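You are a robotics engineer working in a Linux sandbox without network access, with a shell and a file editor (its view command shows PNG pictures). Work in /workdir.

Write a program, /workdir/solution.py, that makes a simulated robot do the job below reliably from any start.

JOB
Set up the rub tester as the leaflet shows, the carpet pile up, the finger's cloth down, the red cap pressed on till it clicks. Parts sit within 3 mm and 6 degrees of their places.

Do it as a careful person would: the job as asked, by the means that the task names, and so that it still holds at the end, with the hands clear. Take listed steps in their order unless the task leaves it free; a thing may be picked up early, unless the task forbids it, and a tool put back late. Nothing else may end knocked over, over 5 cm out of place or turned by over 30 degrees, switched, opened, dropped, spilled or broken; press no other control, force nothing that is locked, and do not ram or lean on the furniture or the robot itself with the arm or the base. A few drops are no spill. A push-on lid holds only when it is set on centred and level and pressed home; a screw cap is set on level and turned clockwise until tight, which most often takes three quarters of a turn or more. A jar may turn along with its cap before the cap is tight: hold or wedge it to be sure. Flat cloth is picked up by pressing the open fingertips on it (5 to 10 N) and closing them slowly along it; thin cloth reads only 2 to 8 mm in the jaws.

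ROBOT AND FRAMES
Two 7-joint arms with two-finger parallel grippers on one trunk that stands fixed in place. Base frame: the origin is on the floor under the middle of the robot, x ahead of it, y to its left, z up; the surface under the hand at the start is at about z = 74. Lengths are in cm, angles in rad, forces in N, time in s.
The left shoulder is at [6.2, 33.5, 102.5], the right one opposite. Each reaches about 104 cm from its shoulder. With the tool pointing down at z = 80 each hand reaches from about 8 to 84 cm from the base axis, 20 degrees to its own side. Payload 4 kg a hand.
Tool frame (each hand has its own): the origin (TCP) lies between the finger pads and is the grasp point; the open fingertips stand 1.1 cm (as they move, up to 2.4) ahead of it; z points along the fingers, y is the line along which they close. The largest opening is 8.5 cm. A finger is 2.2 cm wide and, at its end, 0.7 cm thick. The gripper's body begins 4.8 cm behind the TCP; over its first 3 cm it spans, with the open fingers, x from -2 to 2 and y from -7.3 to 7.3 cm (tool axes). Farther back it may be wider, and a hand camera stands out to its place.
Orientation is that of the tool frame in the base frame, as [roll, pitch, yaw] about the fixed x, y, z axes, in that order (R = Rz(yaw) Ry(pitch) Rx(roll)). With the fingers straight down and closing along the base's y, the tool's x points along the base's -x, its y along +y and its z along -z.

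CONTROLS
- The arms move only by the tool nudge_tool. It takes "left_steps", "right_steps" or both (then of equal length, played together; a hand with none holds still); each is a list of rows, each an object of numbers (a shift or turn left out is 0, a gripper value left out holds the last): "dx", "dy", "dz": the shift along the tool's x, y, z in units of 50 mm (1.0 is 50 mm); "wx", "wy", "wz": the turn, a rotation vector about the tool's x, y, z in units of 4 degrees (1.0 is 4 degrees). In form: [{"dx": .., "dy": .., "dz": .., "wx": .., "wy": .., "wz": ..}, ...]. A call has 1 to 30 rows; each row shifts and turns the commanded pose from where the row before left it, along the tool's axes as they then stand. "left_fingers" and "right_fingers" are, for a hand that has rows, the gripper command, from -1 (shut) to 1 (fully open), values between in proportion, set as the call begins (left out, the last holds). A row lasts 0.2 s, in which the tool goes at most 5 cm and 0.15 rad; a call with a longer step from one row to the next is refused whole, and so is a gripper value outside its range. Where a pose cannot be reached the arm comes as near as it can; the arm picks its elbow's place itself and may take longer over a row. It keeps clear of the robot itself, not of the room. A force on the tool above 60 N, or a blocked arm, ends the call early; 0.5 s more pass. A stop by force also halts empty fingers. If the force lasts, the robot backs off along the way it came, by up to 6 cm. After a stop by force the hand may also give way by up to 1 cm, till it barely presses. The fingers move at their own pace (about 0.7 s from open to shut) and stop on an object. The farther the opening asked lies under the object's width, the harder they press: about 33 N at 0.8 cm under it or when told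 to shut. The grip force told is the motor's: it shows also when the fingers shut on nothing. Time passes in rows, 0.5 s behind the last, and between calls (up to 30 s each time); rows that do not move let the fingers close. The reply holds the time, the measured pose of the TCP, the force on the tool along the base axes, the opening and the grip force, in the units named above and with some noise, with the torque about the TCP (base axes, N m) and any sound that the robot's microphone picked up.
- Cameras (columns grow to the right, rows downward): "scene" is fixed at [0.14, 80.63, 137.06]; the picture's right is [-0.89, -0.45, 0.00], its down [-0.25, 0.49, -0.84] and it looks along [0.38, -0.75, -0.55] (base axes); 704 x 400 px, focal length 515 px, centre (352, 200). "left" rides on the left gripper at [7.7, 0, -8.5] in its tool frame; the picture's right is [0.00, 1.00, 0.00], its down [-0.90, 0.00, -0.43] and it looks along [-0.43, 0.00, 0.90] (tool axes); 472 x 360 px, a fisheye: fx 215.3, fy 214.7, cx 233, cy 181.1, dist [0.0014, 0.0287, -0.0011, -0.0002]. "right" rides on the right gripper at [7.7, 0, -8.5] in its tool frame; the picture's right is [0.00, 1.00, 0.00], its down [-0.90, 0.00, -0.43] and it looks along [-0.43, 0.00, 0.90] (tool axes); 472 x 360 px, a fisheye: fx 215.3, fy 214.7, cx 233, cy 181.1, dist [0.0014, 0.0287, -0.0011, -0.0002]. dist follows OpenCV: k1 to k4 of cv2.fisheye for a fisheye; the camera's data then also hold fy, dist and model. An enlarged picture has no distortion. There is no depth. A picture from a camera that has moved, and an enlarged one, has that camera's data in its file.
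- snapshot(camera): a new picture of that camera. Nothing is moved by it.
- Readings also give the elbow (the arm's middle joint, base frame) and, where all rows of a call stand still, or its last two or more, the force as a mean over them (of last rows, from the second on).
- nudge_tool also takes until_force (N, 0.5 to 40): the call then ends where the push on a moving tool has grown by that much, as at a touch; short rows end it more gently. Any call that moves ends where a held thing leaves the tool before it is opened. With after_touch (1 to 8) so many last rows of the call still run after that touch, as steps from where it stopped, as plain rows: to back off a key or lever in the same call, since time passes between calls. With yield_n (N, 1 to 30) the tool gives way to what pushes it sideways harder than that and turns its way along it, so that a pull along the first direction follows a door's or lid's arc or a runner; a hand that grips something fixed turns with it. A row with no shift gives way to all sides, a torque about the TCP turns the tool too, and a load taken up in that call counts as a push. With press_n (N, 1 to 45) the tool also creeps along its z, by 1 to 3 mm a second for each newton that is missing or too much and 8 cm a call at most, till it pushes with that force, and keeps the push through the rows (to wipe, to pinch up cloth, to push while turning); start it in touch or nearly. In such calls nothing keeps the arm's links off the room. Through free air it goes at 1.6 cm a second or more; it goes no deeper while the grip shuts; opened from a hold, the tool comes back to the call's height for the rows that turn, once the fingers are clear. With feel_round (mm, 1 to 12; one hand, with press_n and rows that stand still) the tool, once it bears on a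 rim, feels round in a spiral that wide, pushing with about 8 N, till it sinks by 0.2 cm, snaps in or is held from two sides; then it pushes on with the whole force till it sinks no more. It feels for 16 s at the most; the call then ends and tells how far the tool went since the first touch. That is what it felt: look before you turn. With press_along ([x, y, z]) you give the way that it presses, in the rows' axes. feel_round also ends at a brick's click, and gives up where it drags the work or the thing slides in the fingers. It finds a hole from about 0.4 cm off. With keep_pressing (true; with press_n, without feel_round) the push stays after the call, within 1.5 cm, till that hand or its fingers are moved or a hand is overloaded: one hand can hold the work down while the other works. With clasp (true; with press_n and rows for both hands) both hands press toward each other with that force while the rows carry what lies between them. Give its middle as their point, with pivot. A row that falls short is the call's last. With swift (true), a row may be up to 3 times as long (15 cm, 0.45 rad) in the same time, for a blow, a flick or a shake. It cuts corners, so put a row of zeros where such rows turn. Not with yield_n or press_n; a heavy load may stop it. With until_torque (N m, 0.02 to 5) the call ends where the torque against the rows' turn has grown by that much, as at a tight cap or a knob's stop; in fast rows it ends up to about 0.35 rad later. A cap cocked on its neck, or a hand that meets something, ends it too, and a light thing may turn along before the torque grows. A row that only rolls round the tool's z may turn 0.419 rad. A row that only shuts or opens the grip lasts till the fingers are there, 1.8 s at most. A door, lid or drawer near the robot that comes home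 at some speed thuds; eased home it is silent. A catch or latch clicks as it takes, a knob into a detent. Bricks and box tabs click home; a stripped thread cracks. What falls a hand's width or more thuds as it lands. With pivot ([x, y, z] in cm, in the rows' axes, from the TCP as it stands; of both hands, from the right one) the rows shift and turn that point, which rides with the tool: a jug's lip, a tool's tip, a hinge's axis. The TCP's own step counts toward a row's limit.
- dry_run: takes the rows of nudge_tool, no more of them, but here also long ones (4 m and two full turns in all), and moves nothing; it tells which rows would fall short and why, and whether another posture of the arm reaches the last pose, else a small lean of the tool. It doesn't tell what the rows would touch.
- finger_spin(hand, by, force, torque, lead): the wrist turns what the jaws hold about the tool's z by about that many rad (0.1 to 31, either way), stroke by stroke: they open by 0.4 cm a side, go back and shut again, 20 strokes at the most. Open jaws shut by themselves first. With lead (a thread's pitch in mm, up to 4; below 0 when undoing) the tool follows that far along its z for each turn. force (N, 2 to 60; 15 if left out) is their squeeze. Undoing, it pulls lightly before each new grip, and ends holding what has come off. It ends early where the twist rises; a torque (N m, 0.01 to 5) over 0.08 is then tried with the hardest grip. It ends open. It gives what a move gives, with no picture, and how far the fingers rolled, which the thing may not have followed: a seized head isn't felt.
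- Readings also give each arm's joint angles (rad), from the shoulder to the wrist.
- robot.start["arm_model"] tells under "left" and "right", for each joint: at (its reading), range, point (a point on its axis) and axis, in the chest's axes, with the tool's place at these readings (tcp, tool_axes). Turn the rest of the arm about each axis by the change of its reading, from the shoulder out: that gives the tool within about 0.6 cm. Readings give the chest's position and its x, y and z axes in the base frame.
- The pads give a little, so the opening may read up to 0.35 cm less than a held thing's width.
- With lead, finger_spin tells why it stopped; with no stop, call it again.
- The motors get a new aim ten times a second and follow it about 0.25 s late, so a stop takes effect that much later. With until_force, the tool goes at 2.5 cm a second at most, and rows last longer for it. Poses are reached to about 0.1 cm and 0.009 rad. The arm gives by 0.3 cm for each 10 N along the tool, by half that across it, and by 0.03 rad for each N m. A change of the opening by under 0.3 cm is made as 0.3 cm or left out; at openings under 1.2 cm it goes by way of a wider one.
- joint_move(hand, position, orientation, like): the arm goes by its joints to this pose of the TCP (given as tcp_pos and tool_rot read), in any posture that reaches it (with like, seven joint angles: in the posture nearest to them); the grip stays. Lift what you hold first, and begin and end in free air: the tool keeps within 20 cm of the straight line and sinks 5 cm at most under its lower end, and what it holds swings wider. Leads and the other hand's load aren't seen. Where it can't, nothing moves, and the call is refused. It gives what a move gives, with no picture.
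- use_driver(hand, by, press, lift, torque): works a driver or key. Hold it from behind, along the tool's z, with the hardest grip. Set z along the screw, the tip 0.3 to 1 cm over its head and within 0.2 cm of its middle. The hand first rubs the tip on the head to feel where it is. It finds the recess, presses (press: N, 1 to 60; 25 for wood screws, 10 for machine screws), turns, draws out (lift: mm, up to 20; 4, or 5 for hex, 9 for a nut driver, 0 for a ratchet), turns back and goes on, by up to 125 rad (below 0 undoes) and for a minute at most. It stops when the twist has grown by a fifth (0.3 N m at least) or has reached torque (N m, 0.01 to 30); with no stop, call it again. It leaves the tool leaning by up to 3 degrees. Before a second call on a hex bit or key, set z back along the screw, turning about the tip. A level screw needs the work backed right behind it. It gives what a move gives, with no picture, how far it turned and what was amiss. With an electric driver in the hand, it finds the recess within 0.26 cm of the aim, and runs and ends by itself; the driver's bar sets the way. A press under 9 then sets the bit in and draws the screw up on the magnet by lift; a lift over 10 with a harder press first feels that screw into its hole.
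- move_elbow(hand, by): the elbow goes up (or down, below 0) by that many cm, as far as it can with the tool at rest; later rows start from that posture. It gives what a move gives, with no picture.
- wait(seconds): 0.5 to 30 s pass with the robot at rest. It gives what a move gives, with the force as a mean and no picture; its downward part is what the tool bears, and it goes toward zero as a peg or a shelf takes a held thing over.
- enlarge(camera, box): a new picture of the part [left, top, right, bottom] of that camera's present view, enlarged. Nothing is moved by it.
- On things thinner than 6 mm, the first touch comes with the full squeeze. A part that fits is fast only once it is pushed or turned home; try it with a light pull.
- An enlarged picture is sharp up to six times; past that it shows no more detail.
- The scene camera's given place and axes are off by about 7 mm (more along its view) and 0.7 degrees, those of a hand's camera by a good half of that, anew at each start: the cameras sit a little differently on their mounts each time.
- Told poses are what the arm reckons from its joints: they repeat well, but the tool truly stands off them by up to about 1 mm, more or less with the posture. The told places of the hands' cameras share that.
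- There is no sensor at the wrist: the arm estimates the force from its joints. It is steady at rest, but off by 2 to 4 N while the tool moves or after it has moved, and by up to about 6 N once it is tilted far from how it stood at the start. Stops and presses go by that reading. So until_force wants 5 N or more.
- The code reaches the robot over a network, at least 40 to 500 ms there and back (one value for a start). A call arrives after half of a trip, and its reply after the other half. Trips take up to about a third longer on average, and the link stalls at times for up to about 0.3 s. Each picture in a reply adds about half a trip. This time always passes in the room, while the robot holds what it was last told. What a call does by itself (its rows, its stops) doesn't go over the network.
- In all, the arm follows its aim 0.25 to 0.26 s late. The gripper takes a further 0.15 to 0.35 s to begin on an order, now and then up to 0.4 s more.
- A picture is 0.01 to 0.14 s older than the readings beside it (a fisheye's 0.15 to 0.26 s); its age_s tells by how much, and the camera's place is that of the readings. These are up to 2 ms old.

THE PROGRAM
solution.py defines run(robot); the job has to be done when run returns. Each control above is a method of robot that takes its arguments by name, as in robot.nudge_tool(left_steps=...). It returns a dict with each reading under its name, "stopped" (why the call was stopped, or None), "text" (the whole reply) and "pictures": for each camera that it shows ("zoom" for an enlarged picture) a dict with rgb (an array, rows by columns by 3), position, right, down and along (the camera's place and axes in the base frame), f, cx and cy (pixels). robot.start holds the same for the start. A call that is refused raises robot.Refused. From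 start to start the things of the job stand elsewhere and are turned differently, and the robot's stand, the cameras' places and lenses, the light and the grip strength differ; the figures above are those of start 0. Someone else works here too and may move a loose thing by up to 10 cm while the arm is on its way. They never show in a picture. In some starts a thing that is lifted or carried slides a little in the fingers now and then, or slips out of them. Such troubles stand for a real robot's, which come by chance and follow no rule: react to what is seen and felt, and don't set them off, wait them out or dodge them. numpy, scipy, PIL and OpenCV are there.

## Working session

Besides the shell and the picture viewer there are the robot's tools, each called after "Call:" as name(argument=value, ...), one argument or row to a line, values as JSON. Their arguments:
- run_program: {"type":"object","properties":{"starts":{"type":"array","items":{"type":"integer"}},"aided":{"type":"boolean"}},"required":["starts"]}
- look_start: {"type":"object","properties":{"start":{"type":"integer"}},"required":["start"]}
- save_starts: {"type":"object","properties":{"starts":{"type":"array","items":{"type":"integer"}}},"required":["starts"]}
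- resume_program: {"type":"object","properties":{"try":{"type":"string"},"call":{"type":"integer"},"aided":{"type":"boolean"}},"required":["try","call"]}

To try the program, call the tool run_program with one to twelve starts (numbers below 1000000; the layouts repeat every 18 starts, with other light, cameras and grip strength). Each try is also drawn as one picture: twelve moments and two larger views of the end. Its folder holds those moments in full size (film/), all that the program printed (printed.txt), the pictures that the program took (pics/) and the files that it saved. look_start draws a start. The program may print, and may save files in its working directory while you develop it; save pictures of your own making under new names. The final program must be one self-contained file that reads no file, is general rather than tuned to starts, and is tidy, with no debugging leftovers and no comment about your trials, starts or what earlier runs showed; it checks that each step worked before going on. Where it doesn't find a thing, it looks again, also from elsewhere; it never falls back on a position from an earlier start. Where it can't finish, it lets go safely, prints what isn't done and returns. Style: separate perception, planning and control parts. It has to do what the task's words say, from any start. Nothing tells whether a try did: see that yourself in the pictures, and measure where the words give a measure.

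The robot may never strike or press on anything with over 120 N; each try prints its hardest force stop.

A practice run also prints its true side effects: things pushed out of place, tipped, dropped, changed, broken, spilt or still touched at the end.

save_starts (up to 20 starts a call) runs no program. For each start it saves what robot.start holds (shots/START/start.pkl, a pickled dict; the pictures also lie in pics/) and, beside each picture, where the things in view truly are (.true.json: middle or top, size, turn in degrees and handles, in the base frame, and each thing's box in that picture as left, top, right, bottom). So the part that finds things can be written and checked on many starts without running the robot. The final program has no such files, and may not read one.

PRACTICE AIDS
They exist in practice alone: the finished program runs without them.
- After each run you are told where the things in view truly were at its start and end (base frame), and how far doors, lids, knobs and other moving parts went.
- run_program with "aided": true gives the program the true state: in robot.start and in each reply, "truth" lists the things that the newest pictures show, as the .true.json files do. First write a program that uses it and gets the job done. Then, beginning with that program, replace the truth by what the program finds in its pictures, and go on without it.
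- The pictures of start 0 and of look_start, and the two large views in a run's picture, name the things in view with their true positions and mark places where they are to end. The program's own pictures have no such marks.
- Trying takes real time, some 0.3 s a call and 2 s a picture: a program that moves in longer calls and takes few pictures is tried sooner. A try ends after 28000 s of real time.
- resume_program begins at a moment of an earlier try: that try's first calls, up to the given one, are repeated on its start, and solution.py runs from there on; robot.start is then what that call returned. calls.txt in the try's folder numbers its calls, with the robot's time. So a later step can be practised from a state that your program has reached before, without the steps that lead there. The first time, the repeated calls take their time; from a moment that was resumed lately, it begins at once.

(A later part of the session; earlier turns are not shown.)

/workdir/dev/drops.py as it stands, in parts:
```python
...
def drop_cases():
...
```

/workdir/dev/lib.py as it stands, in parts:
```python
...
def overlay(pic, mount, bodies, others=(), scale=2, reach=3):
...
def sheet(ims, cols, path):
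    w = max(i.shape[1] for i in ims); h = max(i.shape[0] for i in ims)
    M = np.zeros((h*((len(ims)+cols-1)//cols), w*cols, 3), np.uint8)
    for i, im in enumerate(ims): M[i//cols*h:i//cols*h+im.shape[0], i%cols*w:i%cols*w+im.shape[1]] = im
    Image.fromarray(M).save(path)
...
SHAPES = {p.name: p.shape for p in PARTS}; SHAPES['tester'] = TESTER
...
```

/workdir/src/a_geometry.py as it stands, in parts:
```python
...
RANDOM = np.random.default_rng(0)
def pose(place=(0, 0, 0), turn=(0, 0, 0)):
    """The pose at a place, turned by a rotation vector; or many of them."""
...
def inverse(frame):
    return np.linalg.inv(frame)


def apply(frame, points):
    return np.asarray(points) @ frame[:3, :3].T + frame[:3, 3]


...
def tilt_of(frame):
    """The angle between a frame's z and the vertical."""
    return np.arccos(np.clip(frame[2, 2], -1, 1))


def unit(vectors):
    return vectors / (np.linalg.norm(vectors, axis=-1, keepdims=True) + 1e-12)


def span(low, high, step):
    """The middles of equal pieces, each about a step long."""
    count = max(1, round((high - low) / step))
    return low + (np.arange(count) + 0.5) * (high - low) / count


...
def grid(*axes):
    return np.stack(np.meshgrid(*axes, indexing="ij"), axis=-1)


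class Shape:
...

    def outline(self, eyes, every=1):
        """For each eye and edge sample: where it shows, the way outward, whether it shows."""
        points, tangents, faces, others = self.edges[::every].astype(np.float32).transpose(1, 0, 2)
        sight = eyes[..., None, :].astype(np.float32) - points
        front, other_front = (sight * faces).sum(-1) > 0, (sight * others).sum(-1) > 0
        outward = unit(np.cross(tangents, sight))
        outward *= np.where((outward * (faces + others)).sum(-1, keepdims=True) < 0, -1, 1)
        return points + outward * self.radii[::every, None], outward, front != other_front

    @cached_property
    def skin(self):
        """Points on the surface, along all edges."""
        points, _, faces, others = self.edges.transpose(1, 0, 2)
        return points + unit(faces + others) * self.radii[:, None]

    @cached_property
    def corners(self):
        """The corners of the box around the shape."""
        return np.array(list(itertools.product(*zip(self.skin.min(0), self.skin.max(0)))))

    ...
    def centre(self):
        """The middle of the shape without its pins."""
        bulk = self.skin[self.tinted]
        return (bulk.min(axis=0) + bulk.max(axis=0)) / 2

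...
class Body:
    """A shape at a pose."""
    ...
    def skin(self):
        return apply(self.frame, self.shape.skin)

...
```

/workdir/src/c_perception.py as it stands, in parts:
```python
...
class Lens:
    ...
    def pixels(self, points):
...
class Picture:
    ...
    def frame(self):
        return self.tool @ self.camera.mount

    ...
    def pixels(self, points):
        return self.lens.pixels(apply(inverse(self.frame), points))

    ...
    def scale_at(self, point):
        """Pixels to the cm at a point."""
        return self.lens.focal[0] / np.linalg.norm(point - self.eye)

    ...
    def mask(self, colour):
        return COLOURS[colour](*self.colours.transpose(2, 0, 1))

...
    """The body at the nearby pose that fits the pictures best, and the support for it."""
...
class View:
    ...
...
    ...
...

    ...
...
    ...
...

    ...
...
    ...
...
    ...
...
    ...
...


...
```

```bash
    """Edge samples of a shape, and the picture's edges that were found beside them."""
    picture: Picture
    points: np.ndarray
    normals: np.ndarray
    found: np.ndarray
    strength: np.ndarray

    def misses(self, mount, frame):
        """How many pixels each sample lies off its edge, with the shape at this pose."""
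        points = apply(inverse(self.picture.tool @ mount) @ frame, self.points)
        return ((self.picture.lens.pixels(points) - self.found) * self.normals).sum(axis=1)


def match_edges(picture, mount, body, others, reach):
    """Looks across each visible edge of the body for the best step in colour."""
    eye = (picture.tool @ mount)[:3, 3]
    points, _, keep = body.shape.outline(apply(inverse(body.frame), eye))
    world = apply(body.frame, points[keep])
    keep[keep] = picture.shows(world, others) & (body.meets(eye, world, margin=-0.06) > 1)
    points, tangents = points[keep], body.shape.edges[keep, 1]
    seen_as = inverse(picture.tool @ mount) @ body.frame
    pixels = picture.lens.pixels(apply(seen_as, points))
    along = unit(picture.lens.pixels(apply(seen_as, points + 0.02 * tangents)) - pixels)
    normals = along[:, ::-1] * [-1, 1]
    offsets = np.arange(-reach - 1, reach + 1.25, 0.5)
    spots = (pixels[:, None, None] + offsets[:, None, None] * normals[:, None, None]
             + np.linspace(-3, 3, 5)[:, None] * along[:, None, None])
    profile = sample(picture.levels, spots).mean(axis=2)
    step = np.linalg.norm(profile[:, 2:] - profile[:, :-2], axis=-1)
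    before, middle, after, offsets = step[:, :-2], step[:, 1:-1], step[:, 2:], offsets[2:-2]
    peaks = np.where((middle >= before) & (middle > after), middle, 0)
    best = np.argmax(np.sqrt(peaks) * np.exp(-(offsets / reach) ** 2), axis=1)
    each = np.arange(len(best))
    before, middle, after, peak = (a[each, best] for a in (before, middle, after, peaks))
    fine = np.clip(0.25 * (after - before) / (2 * middle - before - after + 1e-9), -0.5, 0.5)
    found = pixels + (offsets[best] + fine)[:, None] * normals
    contrast = peak / profile[each, best + 2].mean(axis=1)
    return Matches(picture, points, normals, found, np.clip((contrast - 0.015) / 0.04, 0, 1))


def fit(shape, pictures, frames, spread, others=(), reach=8):
    """Fits parameters so that the shape's edges fall on those in the pictures.

    frames(parameters) gives the camera's mount and the shape's pose. The parameters start
    at 0 and are expected within their spread. Returns the two frames, and the share of the
    visible edges that the pictures bear out.
    """
    spread = np.asarray(spread, float)
    values, identity = np.zeros(len(spread)), np.eye(len(spread))

    def misses(trial):
        both = frames(trial * spread)
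        return np.concatenate([m.misses(*both) for m in matches])

    for window in np.maximum(4, np.round(reach * 0.7 ** np.arange(5))):
        mount, frame = frames(values * spread)
        matches = [match_edges(p, mount, Body(shape, frame), others, window) for p in pictures]
        if sum(len(m.points) for m in matches) < 15:
            return mount, frame, 0.0
        strength, miss = np.concatenate([m.strength for m in matches]), misses(values)
        slopes = np.stack([(misses(values + 1e-3 * e) - miss) / 1e-3 if s else 0 * miss
                           for e, s in zip(identity, spread)], axis=1)
        change = np.zeros(len(values))
        for scale in window * np.array([1.0, 0.7, 0.5, 0.4, 0.35]):
            weights = 0.3 * strength / (1 + ((miss + slopes @ change) / scale) ** 2) ** 2
            change = -np.linalg.solve((slopes.T * weights) @ slopes + identity,
                                      (slopes.T * weights) @ miss + values)
        values = values + change
    slack = np.concatenate([np.full(len(m.points), max(2, 0.07 * m.picture.scale_at(frame[:3, 3])))
                            for m in matches])
    return *frames(values * spread), float(np.mean(strength * (np.abs(misses(values)) < slack)))


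def moved(shape, frame, change):
    """The frame, shifted and turned about the shape's centre by six numbers in its own axes."""
    return frame @ pose(shape.centre + change[..., :3], change[..., 3:]) @ pose(-shape.centre)


def refine(body, pictures, spread, others=(), reach=6):
    """The body at the nearby pose that fits the pictures best, and the support for it."""
    pictures = [p for p in pictures if p.lens.holds(p.pixels(body.skin)).any()]
    if not pictures:
        return body, 0.0
    mount = pictures[0].camera.mount
    _, frame, support = fit(body.shape, pictures,
                            lambda change: (mount, moved(body.shape, body.frame, change)),
                            spread, others, reach)
    return Body(body.shape, frame), support


# ---- searching for a shape ------------------------------------------------------------

UPRIGHT, FREE = np.array([1, 1, 0, 0, 0, 1]), np.ones(6)


class View:
    """What a picture tells about one shape, less what known bodies explain."""

    def __init__(self, picture, shape, others):
        self.picture, self.shape = picture, shape
        size = tuple(picture.lens.size)
        known = [picture.gripper, *others]
        depth = np.min([picture.depth_of(body) for body in known], axis=0)
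        self.depth = cv2.resize(depth, size, interpolation=cv2.INTER_NEAREST)
        self.mask = picture.mask(shape.colour)
        if shape is CARPET.shape:
            self.mask |= picture.mask("tan")
        fresh = np.ones(self.mask.shape, np.uint8)
        for body in others:
            if body.shape.colour == shape.colour:
                self.mask &= cv2.resize(picture.depth_of(body), size) > 190
            points, _, shows = body.shape.outline(apply(inverse(body.frame), picture.eye))
            points, tangents = points[shows], body.shape.edges[shows, 1]
            keep = self.sees(apply(body.frame, points), slack=0.6)[1]
            ends = [picture.pixels(apply(body.frame, (points + 0.15 * side * tangents)[keep]))
                    for side in BOTH]
            cv2.polylines(fresh, np.stack(ends, axis=1).astype(np.int32), False, 0, 3)
        self.edges = picture.edge_field * fresh[..., None]
        self.gaps = cv2.distanceTransform((~self.mask).astype(np.uint8), cv2.DIST_L2, 3)
        self.layers = {}

    def sees(self, points, slack=0.3):
        """The pixels of points, and whether nothing known hides them."""
        pixels = self.picture.pixels(points)
        far = np.linalg.norm(points - self.picture.eye, axis=-1)
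        return pixels, self.picture.lens.holds(pixels) & (far < sample(self.depth, pixels) + slack)

    def score(self, frames, slack):
        """How well edges and colour bear the shape out at each pose, to within a slack."""
        every = 1 + int(len(self.shape.radii) * min(slack, 0.6) / 60)
        turns, places = frames[:, :3, :3].transpose(0, 2, 1), frames[:, None, :3, 3]
        eyes = ((self.picture.eye - places) @ frames[:, :3, :3])[:, 0]
        points, outward, shows = self.shape.outline(eyes, every)
        which, edge = np.nonzero(shows)
        points, outward = (points @ turns + places)[shows], (outward @ turns)[shows]
        pixels, seen = self.sees(points)
        which, edge, points, outward, pixels = (a[seen] for a in (which, edge, points, outward, pixels))
        out = (self.picture.pixels(points + 0.05 * outward) - pixels) / 0.05
        scale = np.linalg.norm(out, axis=1)
        u, v = unit(out).T
        blur = max(1.0, round(0.6 * slack * np.median(scale))) if len(scale) else 1.0
        if blur not in self.layers:
            self.layers[blur] = blurred(self.edges, blur) * max(1.0, blur / 1.5)
        there = sample(self.layers[blur], pixels)
        edged = np.clip(there[:, 0] * (u * u - v * v) + there[:, 1] * 2 * u * v, -0.3, 1)
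        inside = np.exp(-sample(self.gaps, pixels - 0.1 * out) / (slack * scale))
        outside = sample(self.gaps, pixels + (0.15 + slack) * out) < 0.5
        tinted = self.shape.tinted[::every][edge] * (inside - 0.7 * outside - 0.3)
        return every * np.bincount(which, edged - 0.3 + tinted, len(frames))


class Search:
    """Looks for a shape in some pictures, among other bodies that are known."""

    def __init__(self, shape, pictures, others, bench_z):
        self.shape, self.pictures, self.others, self.bench_z = shape, pictures, others, bench_z
        self.views = [View(picture, shape, others) for picture in pictures]
        levers = np.linalg.norm(shape.size * (1 - np.eye(3)), axis=1) / 2.5
        self.steps = np.r_[1, 1, 1, 1 / levers] * [1, 1, 1, 1, 1, not shape.round]

    def score(self, frames, slack):
        sunk = self.bench_z - (frames[:, 2, :3] @ self.shape.skin[::5].T).min(1) - frames[:, 2, 3]
        total = sum(view.score(frames, slack) for view in self.views)
        return total * self.shape.step - 20 * np.maximum(0, sunk - slack)

    def best(self, frames, slack, count):
        """The best of these poses, each unlike those before it."""
        scores = self.score(frames, slack)
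        marks = frames[:, :3] @ np.c_[self.shape.landmarks, np.ones(8)].T
        chosen = []
        while len(chosen) < count and scores.max() > -np.inf:
            chosen.append(np.argmax(scores))
            scores[np.abs(marks - marks[chosen[-1]]).max(axis=(1, 2)) < 1.5 * slack] = -np.inf
        return frames[chosen]

    def climb(self, frames, freedom, slack, count, flips=()):
        """Improves poses by random steps that get ever finer, keeping ever fewer of them."""
        while slack > 0.12:
            turned = [moved(self.shape, frames, np.r_[0, 0, 0, np.pi * axis]) for axis in flips]
            frames = self.best(np.concatenate([frames, *turned]), slack, count)
            tries = int(np.clip(25 * freedom.sum() ** 2 / len(frames), 10, 40))
            for _ in range(3):
                changes = RANDOM.normal(size=(len(frames), tries, 6)) * self.steps * freedom
                changes *= slack * np.linspace(0, 1, tries)[:, None]
                trials = moved(self.shape, frames[:, None], changes)
                scores = self.score(trials.reshape(-1, 4, 4), slack).reshape(len(frames), -1)
                frames = trials[np.arange(len(frames)), scores.argmax(axis=1)]
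            slack, count = 0.7 * slack, max(4, count // 2)
        return frames

    def sighting(self, frame, freedom):
        """The pose fitted to the edges near this one."""
        spread = 0.15 * self.steps * np.maximum(freedom, [0.3, 0.3, 0.3, 0, 0, 0])
        body, support = refine(Body(self.shape, frame), self.pictures, spread, self.others)
        if self.shape is CARPET.shape and self.shows_backing(body):
            body = Body(self.shape, moved(self.shape, body.frame, np.r_[0, 0, 0, np.pi * X]))
        return Sighting(body, support, self.score(body.frame[None], 0.12)[0])

    def shows_backing(self, carpet):
        """Whether the carpet's colours say that it lies the other way up."""
        face = apply(carpet.frame, grid(within(6, 0.5), within(2, 0.5), [0.4]).reshape(-1, 3))
        votes = 0
        for view in self.views:
            points = face[view.sees(face)[1]]
            votes += (unit(view.picture.eye - carpet.middle) @ carpet.frame[:3, 2]
                      * (view.picture.coloured("tan", points).sum()
                         - view.picture.coloured("purple", points).sum()))
        return votes > 0

    def patches(self, room):
        """The clumps of points in a grid that have the shape's colour from all sides."""
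        points = room.reshape(-1, 3)
        votes = np.zeros(len(points))
        for view in self.views:
            pixels, seen = view.sees(points)
            votes += seen * np.where(sample(view.gaps, pixels) < 2, 1, -1.5)
        labels, count = ndimage.label(votes.reshape(room.shape[:3]) > 0, np.ones((3, 3, 3)))
        sizes = np.bincount(labels.ravel(), np.maximum(votes, 0))
        return [points[labels.ravel() == label] for label in np.argsort(-sizes)[:min(count, 8)]]

    def guesses(self, patch, freedom, count):
        """Random poses, each with the shape's length along two points of a patch."""
        a, b, c = (patch[RANDOM.integers(len(patch), size=count)] for _ in range(3))
        places = (a + b + c + patch.mean(axis=0)) / 4
        ways = unit(b - a + RANDOM.normal(0, 0.2, a.shape))
        frames = pose(places, np.arctan2(ways[:, 1], ways[:, 0])[:, None] * Z)
        if freedom is UPRIGHT:
            frames[:, 2, 3] = self.bench_z + self.shape.centre[2]
        else:
            frames = frames @ pose(turn=-np.arcsin(ways[:, 2:]) * Y)
            frames = frames @ pose(turn=RANDOM.uniform(0, 2 * np.pi, (count, 1)) * X)
            frames = frames @ pose(turn=self.shape.round * np.pi / 2 * Y)
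        return frames @ pose(-self.shape.centre)

    def find(self, room, freedom):
        """The best sighting anywhere in a room, or None."""
        patches = self.patches(room)
        if not patches:
            return None
        frames = np.concatenate([self.guesses(patch, freedom, 300) for patch in patches])
        flips = [Z] if freedom is UPRIGHT else [X, Y, Z]
        frames = self.climb(frames, freedom, 1.0, 30 if freedom is UPRIGHT else 80, flips)
        return max((self.sighting(frame, freedom) for frame in frames), key=lambda s: s.score)

    def follow(self, body, freedom, slack):
        """The best sighting near where a body is expected, which holds unless it is beaten."""
        changes = RANDOM.normal(size=(200, 6)) * self.steps * freedom * slack
        frames = self.climb(moved(self.shape, body.frame, changes), freedom, slack / 2, 8)
        expected, seen = self.sighting(body.frame, freedom), self.sighting(frames[0], freedom)
        return seen if seen.score > expected.score + 0.1 * abs(expected.score) else expected


@dataclass
class Sighting:
    body: Body
    support: float  # the share of its visible edges that the pictures bear out
    score: float    # the length of edge that speaks for it, less that against it


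# ---- how a camera sits on its hand ----------------------------------------------------

def fit_mount(tester, pictures):
    """Corrects the camera's mount, and the tester's pose, from views of the tester."""
    camera = pictures[0].camera
    mount = camera.mount

    def frames(values):
        return mount @ pose(values[:3], values[3:6]), moved(TESTER, tester.frame, values[6:])

    spread = [0.3] * 3 + [0.006] * 3 + [1, 1, 0, 0, 0, 0.03]
    camera.mount, frame, support = fit(TESTER, pictures, frames, spread)
    return Body(TESTER, frame), support


def shift_mount(camera, tool, tester, by):
    """Shifts the camera, as held at this pose of the tool, along with the tester it saw."""
    camera.mount = inverse(tool) @ shifted(tool @ camera.mount, by)
    return tester.shifted(by)

EOF
sed -i "s#for f in sorted(glob.glob('/workdir/src/\*.py')):#for f in sorted(glob.glob('/workdir/src/['+os.environ.get('SRC','a-e')+']*.py')):#" dev/lib.py
sed -i 's#np.maximum(pic.levels-15,0)#(pic.rgb if os.environ.get("RGB","1")=="1" else np.maximum(pic.levels-15,0))#' dev/lib.py
cat > dev/t6.py <<'EOF'
import os; os.environ['SRC']='a-c'
exec(open('/workdir/dev/drops.py').read().split("if __name__")[0])
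import time
sel = list(map(int, sys.argv[1:]))
ims=[]
cases = drop_cases()
for i in sel or range(len(cases)):
    tag, name, pics, bodies, t, f = cases[i]; cases[i]=None
    bodies.pop(name, None)
    o = bodies['tester'].frame; z=o[2,3]
    t0=time.time()
    room = grid(span(o[0,3]-31,o[0,3]+12,0.5), span(o[1,3]-50,o[1,3]+28,0.5), z+span(0,9,0.6))
    s = Search(SHAPES[name], pics, list(bodies.values()), z)
    t1=time.time()
    r = s.find(room, FREE)
    if r is None: print(i, name, None); continue
    b=r.body; c = apply(b.frame, b.shape.corners.mean(0))
    err = np.linalg.norm(c-t['centre']); dt = np.degrees(tilt_of(b.frame))
    te = abs(dt-t['tilt'])
    if name in ('frame','arm','weight'): te=min(te, abs(180-dt-t['tilt']))
    ok = err<0.45 and te<8
    print(i, name, 'OK ' if ok else 'BAD', f"err {err:.2f} tilt {dt:.0f}/{t['tilt']} yaw {np.degrees(yaw_of(b.frame)):.0f}/{t['yaw']} sup {r.support:.2f} score {r.score:.1f} gap {b.gap(bodies.values()):.2f} low {b.skin[:,2].min()-z:.2f} t {t1-t0:.1f} {time.time()-t1:.1f}", flush=True)
    if not ok or sel:
        c=np.array(t['centre'])
        for half in (pics[:2], pics[2:]):
            p = min(half, key=lambda p: np.linalg.norm(p.pixels(c)-236))
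            k = 150/(p.scale_at(c)*(max(t['size'])/2+2))
            im = cv2.getRectSubPix(overlay(p, p.camera.mount, [b], list(bodies.values()), scale=k), (300, 300), tuple(map(float, p.pixels(c)*k)))
            cv2.putText(im, str(i)+name, (5, 15), 0, 0.45, (255, 255, 0), 1); ims.append(im)
if ims: sheet(ims, 4, '/workdir/pics/a.png')
EOF
python3 dev/t6.py 0 1 2 24 25 26 27
```

```text
0 carpet OK  err 0.13 tilt 37/33 yaw 63/63.0 sup 0.99 score 94.5 gap -0.05 low 2.76 t 0.4 3.2
1 frame OK  err 0.07 tilt 0/0 yaw 85/-95.0 sup 1.00 score 257.1 gap -0.10 low 0.03 t 0.4 3.9
2 block OK  err 0.12 tilt 3/0 yaw 134/134.0 sup 0.98 score 84.8 gap 2.00 low -0.15 t 0.3 3.2
24 finger OK  err 0.19 tilt 89/90 yaw 48/-131.0 sup 0.70 score 30.5 gap 0.52 low 0.05 t 0.4 3.2
25 cap OK  err 0.08 tilt 8/0 yaw 29/164.0 sup 0.96 score 33.0 gap -0.06 low 4.92 t 0.3 2.1
26 weight OK  err 0.07 tilt 2/0 yaw -98/-97.0 sup 0.97 score 56.1 gap 0.10 low -0.13 t 0.3 2.3
27 arm OK  err 0.15 tilt 18/17 yaw -146/-146.0 sup 1.00 score 210.8 gap -0.01 low 1.42 t 0.3 2.6
```

```bash
cd /workdir && python3 dev/t6.py | cut -c1-120
```

```text
0 carpet OK  err 0.13 tilt 37/33 yaw 63/63.0 sup 0.99 score 94.5 gap -0.05 low 2.76 t 0.4 3.1
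1 frame OK  err 0.07 tilt 0/0 yaw 85/-95.0 sup 1.00 score 257.1 gap -0.10 low 0.03 t 0.4 3.7
2 block OK  err 0.12 tilt 3/0 yaw 134/134.0 sup 0.98 score 84.8 gap 2.00 low -0.15 t 0.3 3.3
3 carpet OK  err 0.26 tilt 0/0 yaw 91/91.0 sup 1.00 score 119.8 gap 2.00 low -0.12 t 0.3 3.1
4 frame OK  err 0.11 tilt 9/171 yaw 93/-87.0 sup 1.00 score 273.3 gap -0.15 low -0.03 t 0.3 3.9
5 block OK  err 0.12 tilt 3/0 yaw 152/151.0 sup 0.99 score 83.1 gap 1.45 low -0.14 t 0.3 3.2
6 carpet OK  err 0.30 tilt 1/0 yaw -178/1.0 sup 1.00 score 91.4 gap 0.31 low -0.20 t 0.3 3.1
7 frame OK  err 0.14 tilt 170/10 yaw 89/89.0 sup 0.97 score 249.2 gap 1.42 low -0.02 t 0.3 3.9
8 block OK  err 0.09 tilt 3/0 yaw 83/84.0 sup 0.99 score 63.2 gap 2.00 low -0.19 t 0.3 2.9
9 carpet OK  err 0.12 tilt 5/0 yaw -96/-96.0 sup 0.99 score 88.8 gap 0.06 low 3.41 t 0.3 3.0
10 frame BAD err 0.28 tilt 172/0 yaw -82/-82.0 sup 0.77 score 95.8 gap 2.00 low -0.24 t 0.3 3.4
11 block OK  err 0.13 tilt 90/90 yaw 146/146.0 sup 0.92 score 62.2 gap 2.00 low -0.09 t 0.3 2.6
12 carpet OK  err 0.19 tilt 3/4 yaw 81/-99.0 sup 1.00 score 83.8 gap 0.03 low 3.08 t 0.3 3.1
13 frame OK  err 0.03 tilt 1/0 yaw -92/-92.0 sup 1.00 score 258.2 gap 2.00 low -0.08 t 0.3 3.6
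14 block OK  err 0.12 tilt 3/0 yaw -38/-38.0 sup 0.99 score 74.2 gap 2.00 low -0.22 t 0.3 3.4
15 carpet OK  err 0.40 tilt 4/0 yaw -57/-57.0 sup 1.00 score 123.4 gap 2.00 low -0.37 t 0.3 3.1
16 frame OK  err 0.14 tilt 0/0 yaw -87/93.0 sup 1.00 score 258.6 gap 2.00 low 0.01 t 0.3 3.8
17 block OK  err 0.19 tilt 3/0 yaw -21/-21.0 sup 0.99 score 73.5 gap 2.00 low -0.21 t 0.3 3.2
18 carpet OK  err 0.06 tilt 43/38 yaw -90/-90.0 sup 0.99 score 74.7 gap 0.25 low -0.03 t 0.3 2.8
19 frame OK  err 0.06 tilt 179/0 yaw 95/-85.0 sup 0.98 score 242.7 gap 2.00 low -0.06 t 0.3 3.6
20 block BAD err 4.16 tilt 60/90 yaw 96/-36.0 sup 0.64 score 33.7 gap -0.35 low 1.49 t 0.3 3.3
21 carpet OK  err 0.27 tilt 1/0 yaw -92/-92.0 sup 1.00 score 114.7 gap 1.17 low -0.14 t 0.3 3.0
22 frame OK  err 0.06 tilt 170/9 yaw 85/-95.0 sup 0.94 score 243.3 gap 2.00 low -0.03 t 0.3 3.8
23 block BAD err 2.23 tilt 120/0 yaw -154/26.0 sup 0.80 score 24.6 gap 2.00 low -1.00 t 0.3 3.1
24 finger OK  err 0.15 tilt 89/90 yaw -131/-131.0 sup 0.70 score 30.4 gap 0.53 low -0.02 t 0.3 3.1
25 cap OK  err 0.26 tilt 5/0 yaw 144/164.0 sup 1.00 score 34.9 gap -0.23 low 4.74 t 0.3 1.9
26 weight OK  err 0.04 tilt 174/0 yaw 107/-97.0 sup 0.93 score 53.4 gap 0.12 low -0.22 t 0.3 2.4
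27 arm OK  err 0.15 tilt 18/17 yaw -146/-146.0 sup 1.00 score 210.8 gap -0.00 low 1.42 t 0.3 2.7
28 finger OK  err 0.32 tilt 87/90 yaw -130/51.0 sup 0.57 score 22.2 gap 0.14 low 0.06 t 0.3 3.1
29 cap OK  err 0.24 tilt 1/0 yaw 86/-55.0 sup 1.00 score 31.7 gap 2.00 low -0.24 t 0.3 1.9
30 weight OK  err 0.11 tilt 178/0 yaw 63/-27.0 sup 0.93 score 77.5 gap -0.02 low 2.98 t 0.4 1.8
31 arm OK  err 0.06 tilt 125/54 yaw -96/-95.0 sup 0.95 score 150.6 gap -0.06 low -0.06 t 0.3 2.6
32 finger BAD err 1.00 tilt 76/98 yaw 11/-122.0 sup 0.85 score 29.2 gap -0.01 low 3.30 t 0.3 3.0
33 cap BAD err 0.27 tilt 13/87 yaw 100/4.0 sup 0.94 score 37.4 gap 1.70 low -0.16 t 0.3 2.4
34 weight OK  err 0.04 tilt 177/0 yaw 160/69.0 sup 0.88 score 65.6 gap -0.09 low 4.91 t 0.3 1.8
35 arm OK  err 0.04 tilt 1/0 yaw -110/-110.0 sup 1.00 score 198.3 gap 0.25 low 0.05 t 0.3 2.6
36 finger OK  err 0.32 tilt 87/90 yaw 45/44.0 sup 0.76 score 35.0 gap 0.10 low 0.15 t 0.3 3.4
37 cap BAD err 0.31 tilt 138/152 yaw 179/147.0 sup 0.81 score 34.3 gap 2.00 low -0.17 t 0.3 2.0
38 weight OK  err 0.08 tilt 179/180 yaw 109/-134.0 sup 0.92 score 64.5 gap -0.02 low 2.98 t 0.3 1.8
39 arm OK  err 0.04 tilt 4/5 yaw -89/-89.0 sup 1.00 score 264.2 gap -0.06 low 0.02 t 0.3 3.1
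40 finger OK  err 0.07 tilt 81/83 yaw 52/-76.0 sup 0.81 score 21.9 gap 0.21 low -0.08 t 0.3 2.9
41 cap OK  err 0.06 tilt 4/0 yaw -93/122.0 sup 0.88 score 36.6 gap 2.00 low 0.06 t 0.3 2.0
42 weight OK  err 0.10 tilt 4/0 yaw -172/-71.0 sup 0.91 score 69.6 gap 0.11 low 0.85 t 0.3 2.3
43 arm OK  err 0.08 tilt 1/0 yaw -93/-93.0 sup 0.99 score 201.9 gap 0.02 low 4.94 t 0.3 2.5
44 carpet OK  err 0.15 tilt 178/180 yaw -93/87.0 sup 0.81 score 86.4 gap 2.00 low 0.05 t 0.3 3.1
45 block OK  err 0.10 tilt 90/90 yaw -144/-137.0 sup 0.98 score 64.7 gap 2.00 low -0.02 t 0.3 3.2
```

View /workdir/pics/a.png

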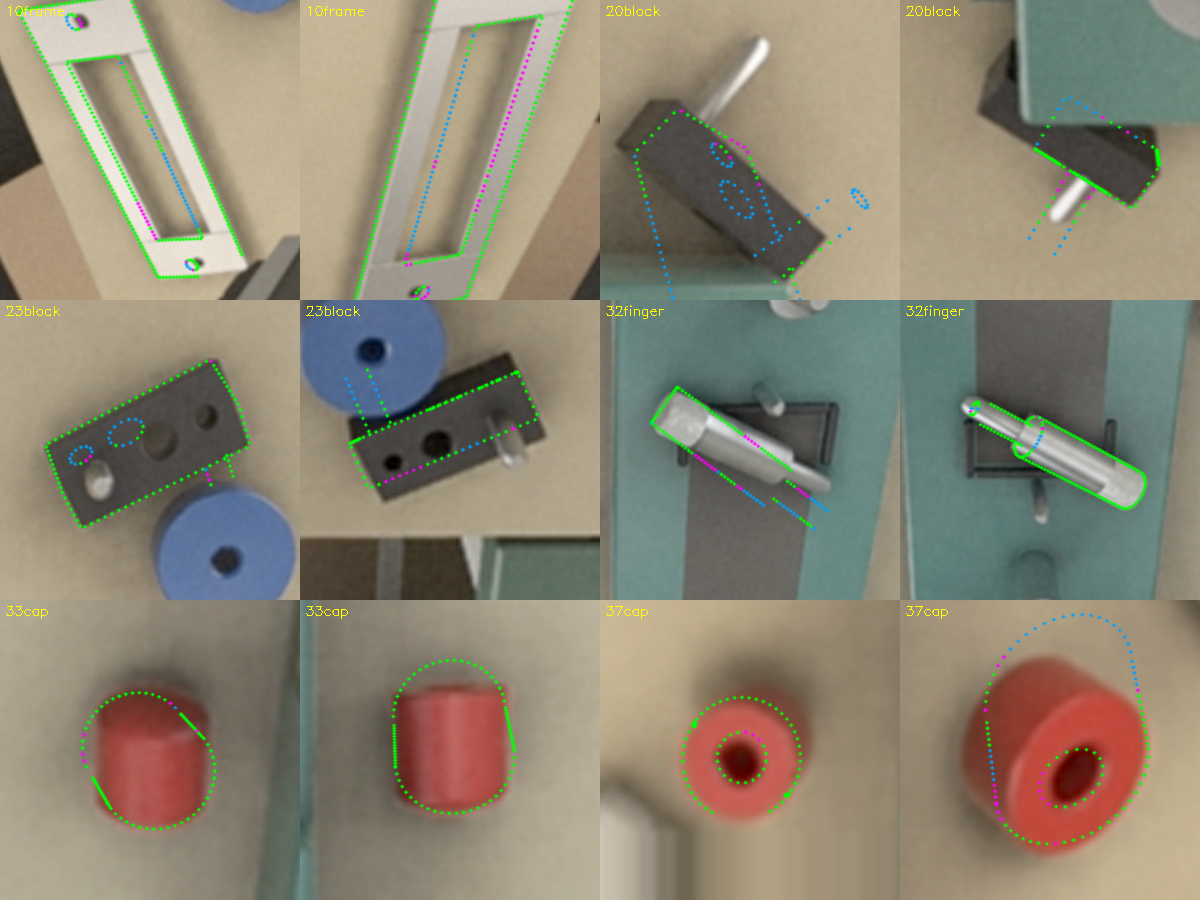

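```bash
cd /workdir && python3 - <<'EOF'
import re
p='src/c_perception.py'; s=open(p).read()
old=s[s.index("    def guesses(self, patch, freedom, count):"):s.index("    def find(self, room, freedom):")]
new='''    def guesses(self, patch, freedom, count):
        """Random poses, each with the shape's length along two points of a patch."""
        a, b, c = (patch[RANDOM.integers(len(patch), size=count)] for _ in range(3))
        places = (a + b + c + patch.mean(axis=0)) / 4
        ways = unit(b - a + RANDOM.normal(0, 0.2, a.shape))
        angles = np.c_[RANDOM.uniform(-np.pi, np.pi, count), -np.arcsin(ways[:, 2]),
                       np.arctan2(ways[:, 1], ways[:, 0])]
        angles[::2, :2] = np.round(angles[::2, :2] / (np.pi / 2)) * np.pi / 2
        lying = np.pi / 2 * Y * self.shape.round
        if freedom is UPRIGHT:
            angles[:, :2], lying, places[:, 2] = 0, 0 * Y, self.bench_z + self.shape.centre[2]
        frames = pose(places, Rotation.from_euler("xyz", angles).as_rotvec())
        return frames @ pose(turn=lying) @ pose(-self.shape.centre)

'''
s=s.replace(old,new)
open(p,'w').write(s)
EOF
cat > dev/t7.py <<'EOF'
import os; os.environ['SRC']='a-c'
exec(open('/workdir/dev/drops.py').read().split("if __name__")[0])
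import time
cases = drop_cases()
for i in map(int, sys.argv[1:]):
    tag, name, pics, bodies, t, f = cases[i]; cases[i]=None
    bodies.pop(name, None)
    o = bodies['tester'].frame; z=o[2,3]
    room = grid(span(o[0,3]-31,o[0,3]+12,0.5), span(o[1,3]-50,o[1,3]+28,0.5), z+span(0,9,0.6))
    s = Search(SHAPES[name], pics, list(bodies.values()), z)
    out=[]; t0=time.time()
    for k in range(int(os.environ.get('N',6))):
        r = s.find(room, FREE)
        b=r.body; c = apply(b.frame, b.shape.corners.mean(0))
        err = np.linalg.norm(c-t['centre']); dt = np.degrees(tilt_of(b.frame))
        te = abs(dt-t['tilt'])
        if name in ('frame','arm','weight'): te=min(te, abs(180-dt-t['tilt']))
        out.append(f"{'+' if err<0.45 and te<8 else '-'}{r.score:.0f}/{r.support:.2f}")
    print(i, name, [len(p) for p in s.patches(room)], ' '.join(out), f'{(time.time()-t0)/len(out):.1f}s', flush=True)
EOF
python3 dev/t7.py 10 20 23 32 33 37 28 40
```

```text
10 frame [3016, 406, 199, 172, 99, 50, 60, 29] -97/0.75 -96/0.77 -96/0.77 -96/0.79 -96/0.77 -96/0.76 3.5s
20 block [5123, 964, 509, 139, 201, 138, 22, 19] -45/0.92 -44/0.90 +46/0.93 +46/0.93 -46/0.93 -46/0.92 3.0s
23 block [3965, 897, 1545, 96, 86, 12, 5, 10] +70/0.95 +70/0.95 -25/0.81 -14/0.56 -59/0.87 -58/0.92 3.2s
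32 finger [1603, 1811, 397, 369, 51, 66, 35, 29] +41/0.93 +42/0.94 +41/0.93 +41/0.94 -13/0.81 +40/0.92 3.3s
33 cap [249, 21] +42/0.94 +42/0.94 +42/0.95 -41/0.89 +43/0.94 +42/0.95 2.4s
37 cap [554, 3] +34/0.90 +35/0.91 +34/0.91 -35/0.85 -35/0.85 +35/0.92 2.2s
28 finger [1748, 1126, 721, 395, 365, 168, 67, 74] +22/0.59 +22/0.62 +22/0.58 -18/0.73 -19/0.62 +22/0.58 3.2s
40 finger [2589, 1047, 1218, 555, 277, 121, 46, 55] +22/0.82 -20/0.86 +22/0.82 -19/0.85 +21/0.85 +22/0.84 3.2s
```

```bash
cd /workdir && cat > dev/t8.py <<'EOF'
import os; os.environ['SRC']='a-c'
exec(open('/workdir/dev/drops.py').read().split("if __name__")[0])
cases = drop_cases(); ims=[]
for i in map(int, sys.argv[1:]):
    tag, name, pics, bodies, t, f = cases[i]
    c=np.array(t['centre'])
    for half in (pics[:2], pics[2:]):
        p = min(half, key=lambda p: np.linalg.norm(p.pixels(c)-236))
        k = 110/(p.scale_at(c)*(max(t['size'])/2+2))
        col=p.colours
        for im in (p.rgb, np.clip(np.dstack([128+col[...,0]*500,128+col[...,2]*150,128+col[...,1]*500]),0,255).astype(np.uint8), np.dstack([p.mask(SHAPES[name].colour)]*3).astype(np.uint8)*255):
            im=cv2.resize(im,None,fx=k,fy=k)
            ims.append(cv2.getRectSubPix(im,(220,220),tuple(map(float,p.pixels(c)*k))))
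sheet(ims,6,'/workdir/pics/a.png')
EOF
python3 dev/t8.py 10 20 28 40 32 24
```

```text
(no output)
```

View /workdir/pics/a.png

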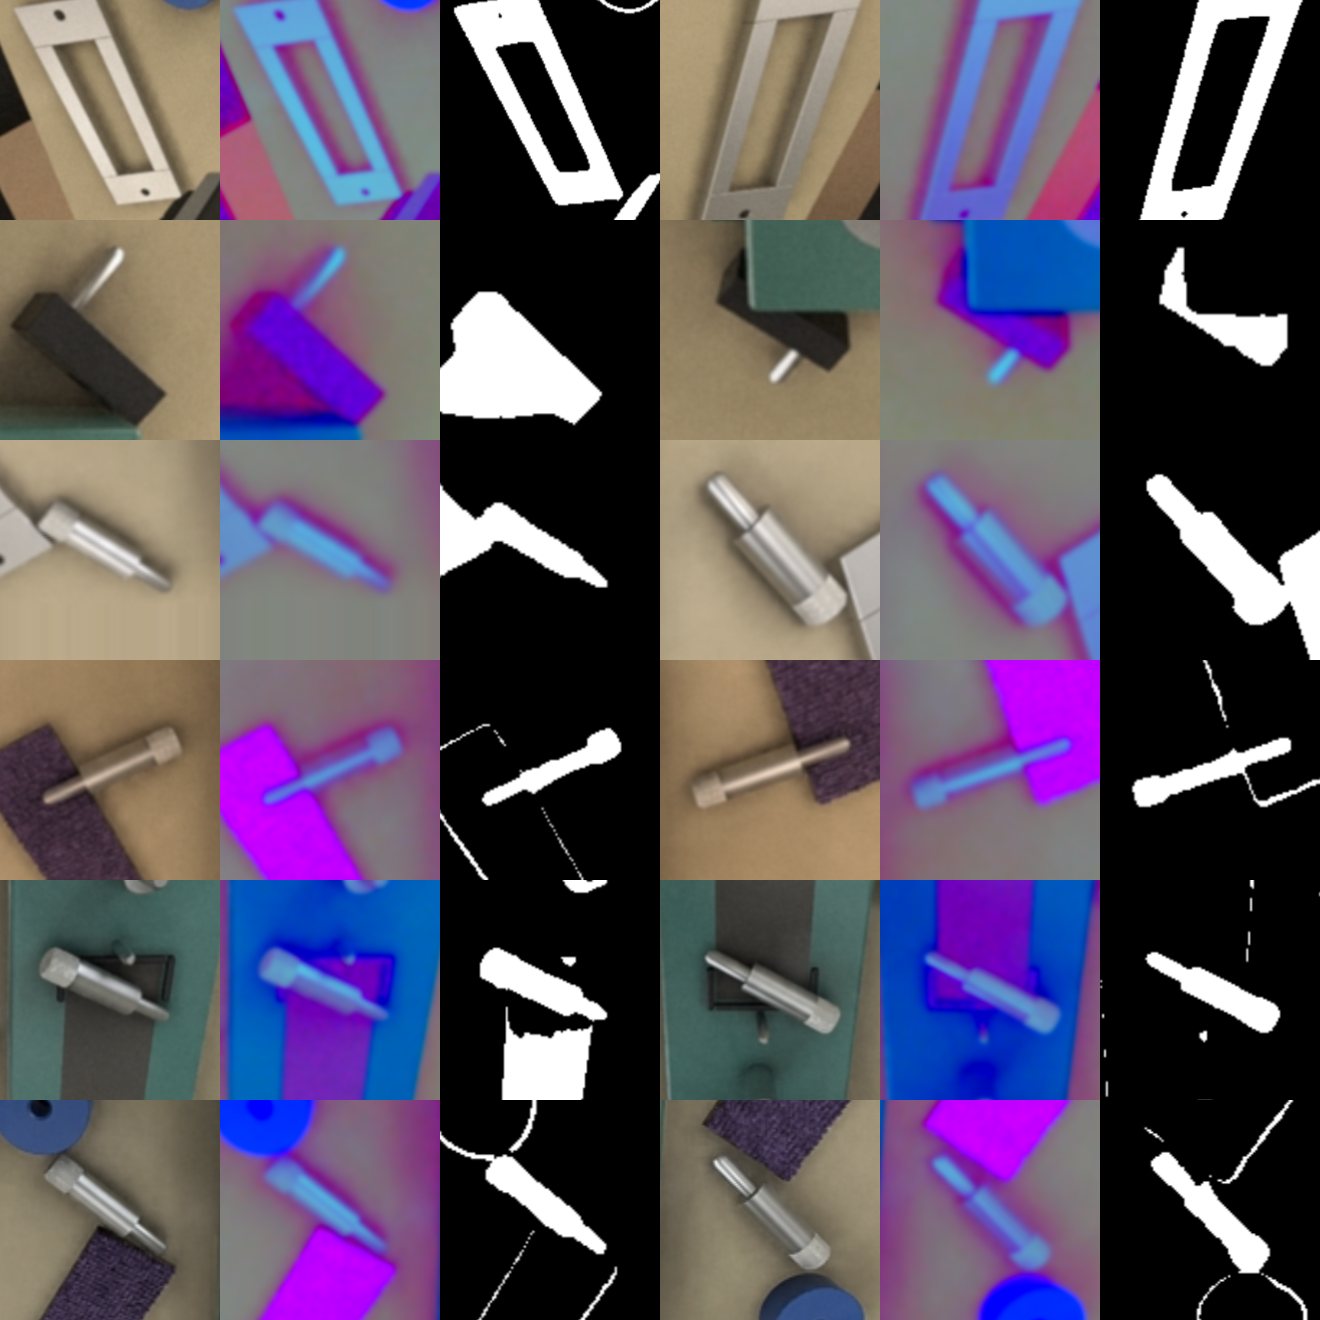

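```bash
cd /workdir && cat > dev/t9.py <<'EOF'
import os; os.environ['SRC']='a-c'
exec(open('/workdir/dev/drops.py').read().split("if __name__")[0])
cases = drop_cases(); ims=[]
tag, name, pics, bodies, t, f = cases[10]
print(t, list(bodies))
z=bodies['tester'].frame[2,3]
s = Search(SHAPES[name], pics, list(bodies.values()), z)
fr = pose(t['centre'][:2]+[z], np.radians(t['yaw'])*Z)
for sl in (1,.5,.25,.12): print([np.round(v.score(fr[None],sl)*.25,1) for v in s.views])
r = s.sighting(fr, FREE); print(r.support, r.score, r.body.frame)
for p in pics:
    print(refine(Body(SHAPES[name],fr),[p],(.3,.3,.3,.03,.03,.03),reach=10)[0].frame[:3,3])
    ims.append(overlay(p,p.camera.mount,[Body(SHAPES[name],fr)]+list(bodies.values()),scale=1.3))
sheet(ims,2,'/workdir/pics/a.png')
EOF
python3 dev/t9.py
```

```text
{'name': 'hold-down frame', 'centre': [35.5, 5.9, 74.4], 'size': [16.8, 5.8, 0.9], 'yaw': -82.0, 'tilt': 0, 'foot_top_z': [74.0, 74.9]} ['tester', 'arm', 'cap', 'weight', 'block', 'finger']
[array([68.4]), array([0.]), array([0.]), array([61.7])]
[array([68.2]), array([0.]), array([0.]), array([55.9])]
[array([59.6]), array([0.]), array([0.]), array([40.])]
[array([48.3]), array([0.]), array([0.]), array([34.3])]
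0.9252973794937134 85.92640498063369 [[ 1.36163132e-01  9.90441359e-01  2.20344222e-02  3.56375482e+01]
 [-9.90686244e-01  1.36115817e-01  3.64008065e-03  5.85213163e+00]
 [ 6.06053046e-04 -2.23248437e-02  9.99750586e-01  7.40393616e+01]
 [ 0.00000000e+00  0.00000000e+00  0.00000000e+00  1.00000000e+00]]
[35.60569737  5.81677789 73.98387526]
[35.5         5.9        73.96814156]
[35.5         5.9        73.96814156]
[35.59966742  5.86852684 74.00367998]
```

View /workdir/pics/a.png

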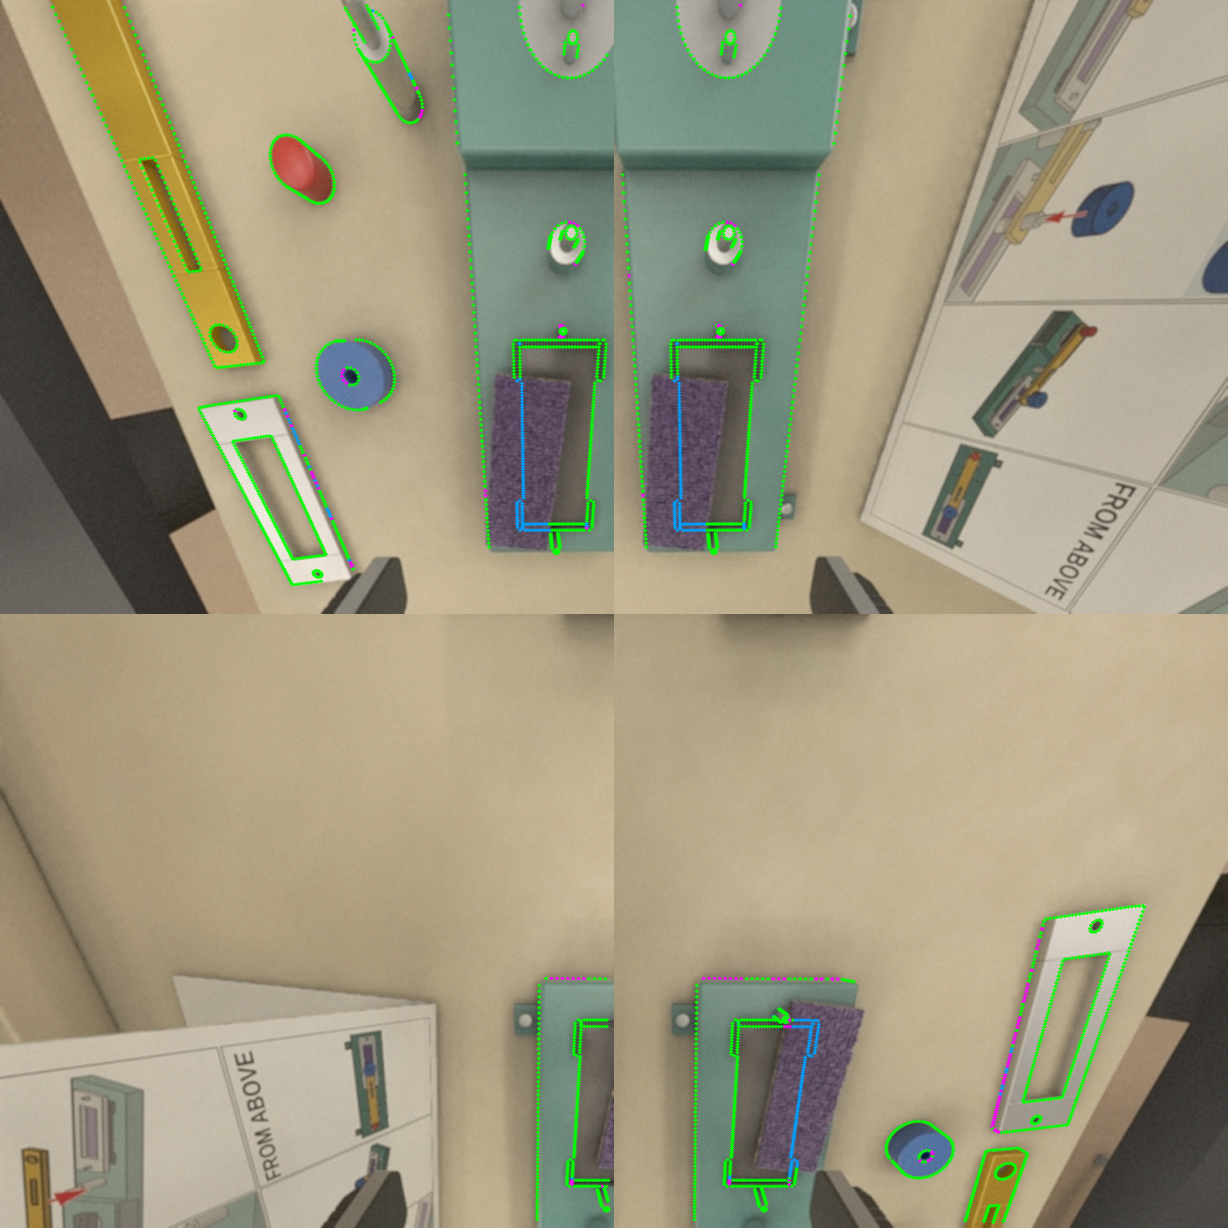

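```bash
cd /workdir && python3 - <<'EOF'
p='src/a_geometry.py'; s=open(p).read()
old=s[s.index("    def outline(self, eyes, every=1):"):s.index("    @cached_property\n    def skin(self):\n        \"\"\"Points on")]
new='''    def outline(self, eyes, every=1):
        """For each eye and edge sample: its place, the way outward, and how many faces show."""
        points, tangents, faces, others = self.edges[::every].astype(np.float32).transpose(1, 0, 2)
        sight = eyes[..., None, :].astype(np.float32) - points
        fronts = ((sight * faces).sum(-1) > 0).astype(int) + ((sight * others).sum(-1) > 0)
        outward = unit(np.cross(tangents, sight))
        outward *= np.where((outward * (faces + others)).sum(-1, keepdims=True) < 0, -1, 1)
        return points + outward * self.radii[::every, None], outward, fronts

'''
s=s.replace(old,new); open(p,'w').write(s)
p='src/c_perception.py'; s=open(p).read()
s=s.replace('''    points, _, keep = body.shape.outline(apply(inverse(body.frame), eye))
''','''    points, _, fronts = body.shape.outline(apply(inverse(body.frame), eye))
    keep = fronts == 1
''')
s=s.replace('''            points, _, shows = body.shape.outline(apply(inverse(body.frame), picture.eye))
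            points, tangents = points[shows], body.shape.edges[shows, 1]
''','''            points, _, fronts = body.shape.outline(apply(inverse(body.frame), picture.eye))
            points, tangents = points[fronts == 1], body.shape.edges[fronts == 1, 1]
''')
s=s.replace('''        points, outward, shows = self.shape.outline(eyes, every)
''','''        points, outward, fronts = self.shape.outline(eyes, every)
        shows = (fronts == 1) | ((fronts == 2) & (self.shape.radii[::every] < 0.1))
''')
s=s.replace('''        return every * np.bincount(which, edged - 0.3 + tinted, len(frames))
''','''        gains = np.where(fronts[which, edge] == 1, edged - 0.3 + tinted, 0.6 * edged - 0.1)
        return every * np.bincount(which, gains, len(frames))
''')
old=s[s.index("    def find(self, room, freedom):"):s.index("    def follow(")]
new='''    def find(self, room, freedom):
        """The best sighting anywhere in a room, or None."""
        patches = self.patches(room)
        if not patches:
            return None
        flips = [Z] if freedom is UPRIGHT else [X, Y, Z]
        frames = np.concatenate([self.guesses(patch, freedom, 300) for patch in patches])
        frames = self.climb(frames, freedom, 1.0, 30 if freedom is UPRIGHT else 80, flips)
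        if freedom is FREE:
            bulk = apply(frames[0], self.shape.centre + RANDOM.uniform(-0.5, 0.5, (99, 3)) * self.shape.size)
            frames = np.concatenate([frames, self.guesses(bulk, freedom, 2000)])
            frames = self.climb(frames, freedom, 0.6, 80, flips)
        return max((self.sighting(frame, freedom) for frame in frames), key=lambda s: s.score)

'''
s=s.replace(old,new)
open(p,'w').write(s)
EOF
python3 dev/t7.py 10 20 23 32 33 37 28 40
```

```text
10 frame [3016, 406, 199, 172, 99, 50, 60, 29] +103/0.92 +103/0.92 +103/0.92 +103/0.92 +103/0.92 +103/0.93 7.1s
20 block [5123, 964, 509, 139, 201, 138, 22, 19] -50/0.87 -50/0.89 -50/0.90 -49/0.87 -50/0.86 -50/0.90 6.6s
23 block [3965, 897, 1545, 96, 86, 12, 5, 10] +81/0.95 +81/0.95 +81/0.95 +81/0.95 +81/0.95 +81/0.95 8.0s
32 finger [1603, 1811, 397, 369, 51, 66, 35, 29] +41/0.93 +42/0.94 +42/0.94 +41/0.94 +41/0.92 +41/0.93 7.8s
33 cap [249, 21] +45/0.95 +45/0.93 -43/0.91 +46/0.95 +45/0.95 +45/0.96 6.7s
37 cap [554, 3] +39/0.92 +39/0.91 +38/0.91 +39/0.92 +39/0.82 +39/0.91 6.1s
28 finger [1748, 1126, 721, 395, 365, 168, 67, 74] +22/0.59 +22/0.58 +22/0.58 +22/0.57 +22/0.58 +22/0.58 7.3s
40 finger [2589, 1047, 1218, 555, 277, 121, 46, 55] +22/0.83 -19/0.85 -17/0.87 -16/0.88 -21/0.86 +22/0.83 7.2s
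```

```bash
cd /workdir && python3 dev/t6.py 20 40 40 33 2>&1 | tail -5; sed -i 's/; cases\[i\]=None/; cases[i]=cases[i] if sel else None/' dev/t6.py; python3 dev/t6.py 20 40 40 40 33 28
```

```text
Traceback (most recent call last):
  File "/workdir/dev/t6.py", line 8, in <module>
    tag, name, pics, bodies, t, f = cases[i]; cases[i]=None
    ^^^^^^^^^^^^^^^^^^^^^^^^^^^^^
TypeError: cannot unpack non-iterable NoneType object
20 block BAD err 2.46 tilt 101/90 yaw -34/-36.0 sup 0.90 score 49.7 gap 0.03 low -0.17 t 0.3 7.8
40 finger OK  err 0.05 tilt 85/83 yaw -66/-76.0 sup 0.82 score 20.9 gap 0.22 low 0.10 t 0.4 7.5
40 finger OK  err 0.07 tilt 82/83 yaw 99/-76.0 sup 0.82 score 21.8 gap 0.21 low -0.04 t 0.0 7.2
40 finger BAD err 0.62 tilt 93/83 yaw 102/-76.0 sup 0.86 score 19.5 gap -0.24 low -0.20 t 0.0 7.7
33 cap OK  err 0.08 tilt 84/87 yaw 92/4.0 sup 0.94 score 44.8 gap 1.61 low -0.08 t 0.4 7.6
28 finger OK  err 0.35 tilt 87/90 yaw 142/51.0 sup 0.58 score 21.8 gap 0.15 low 0.06 t 0.4 7.9
```

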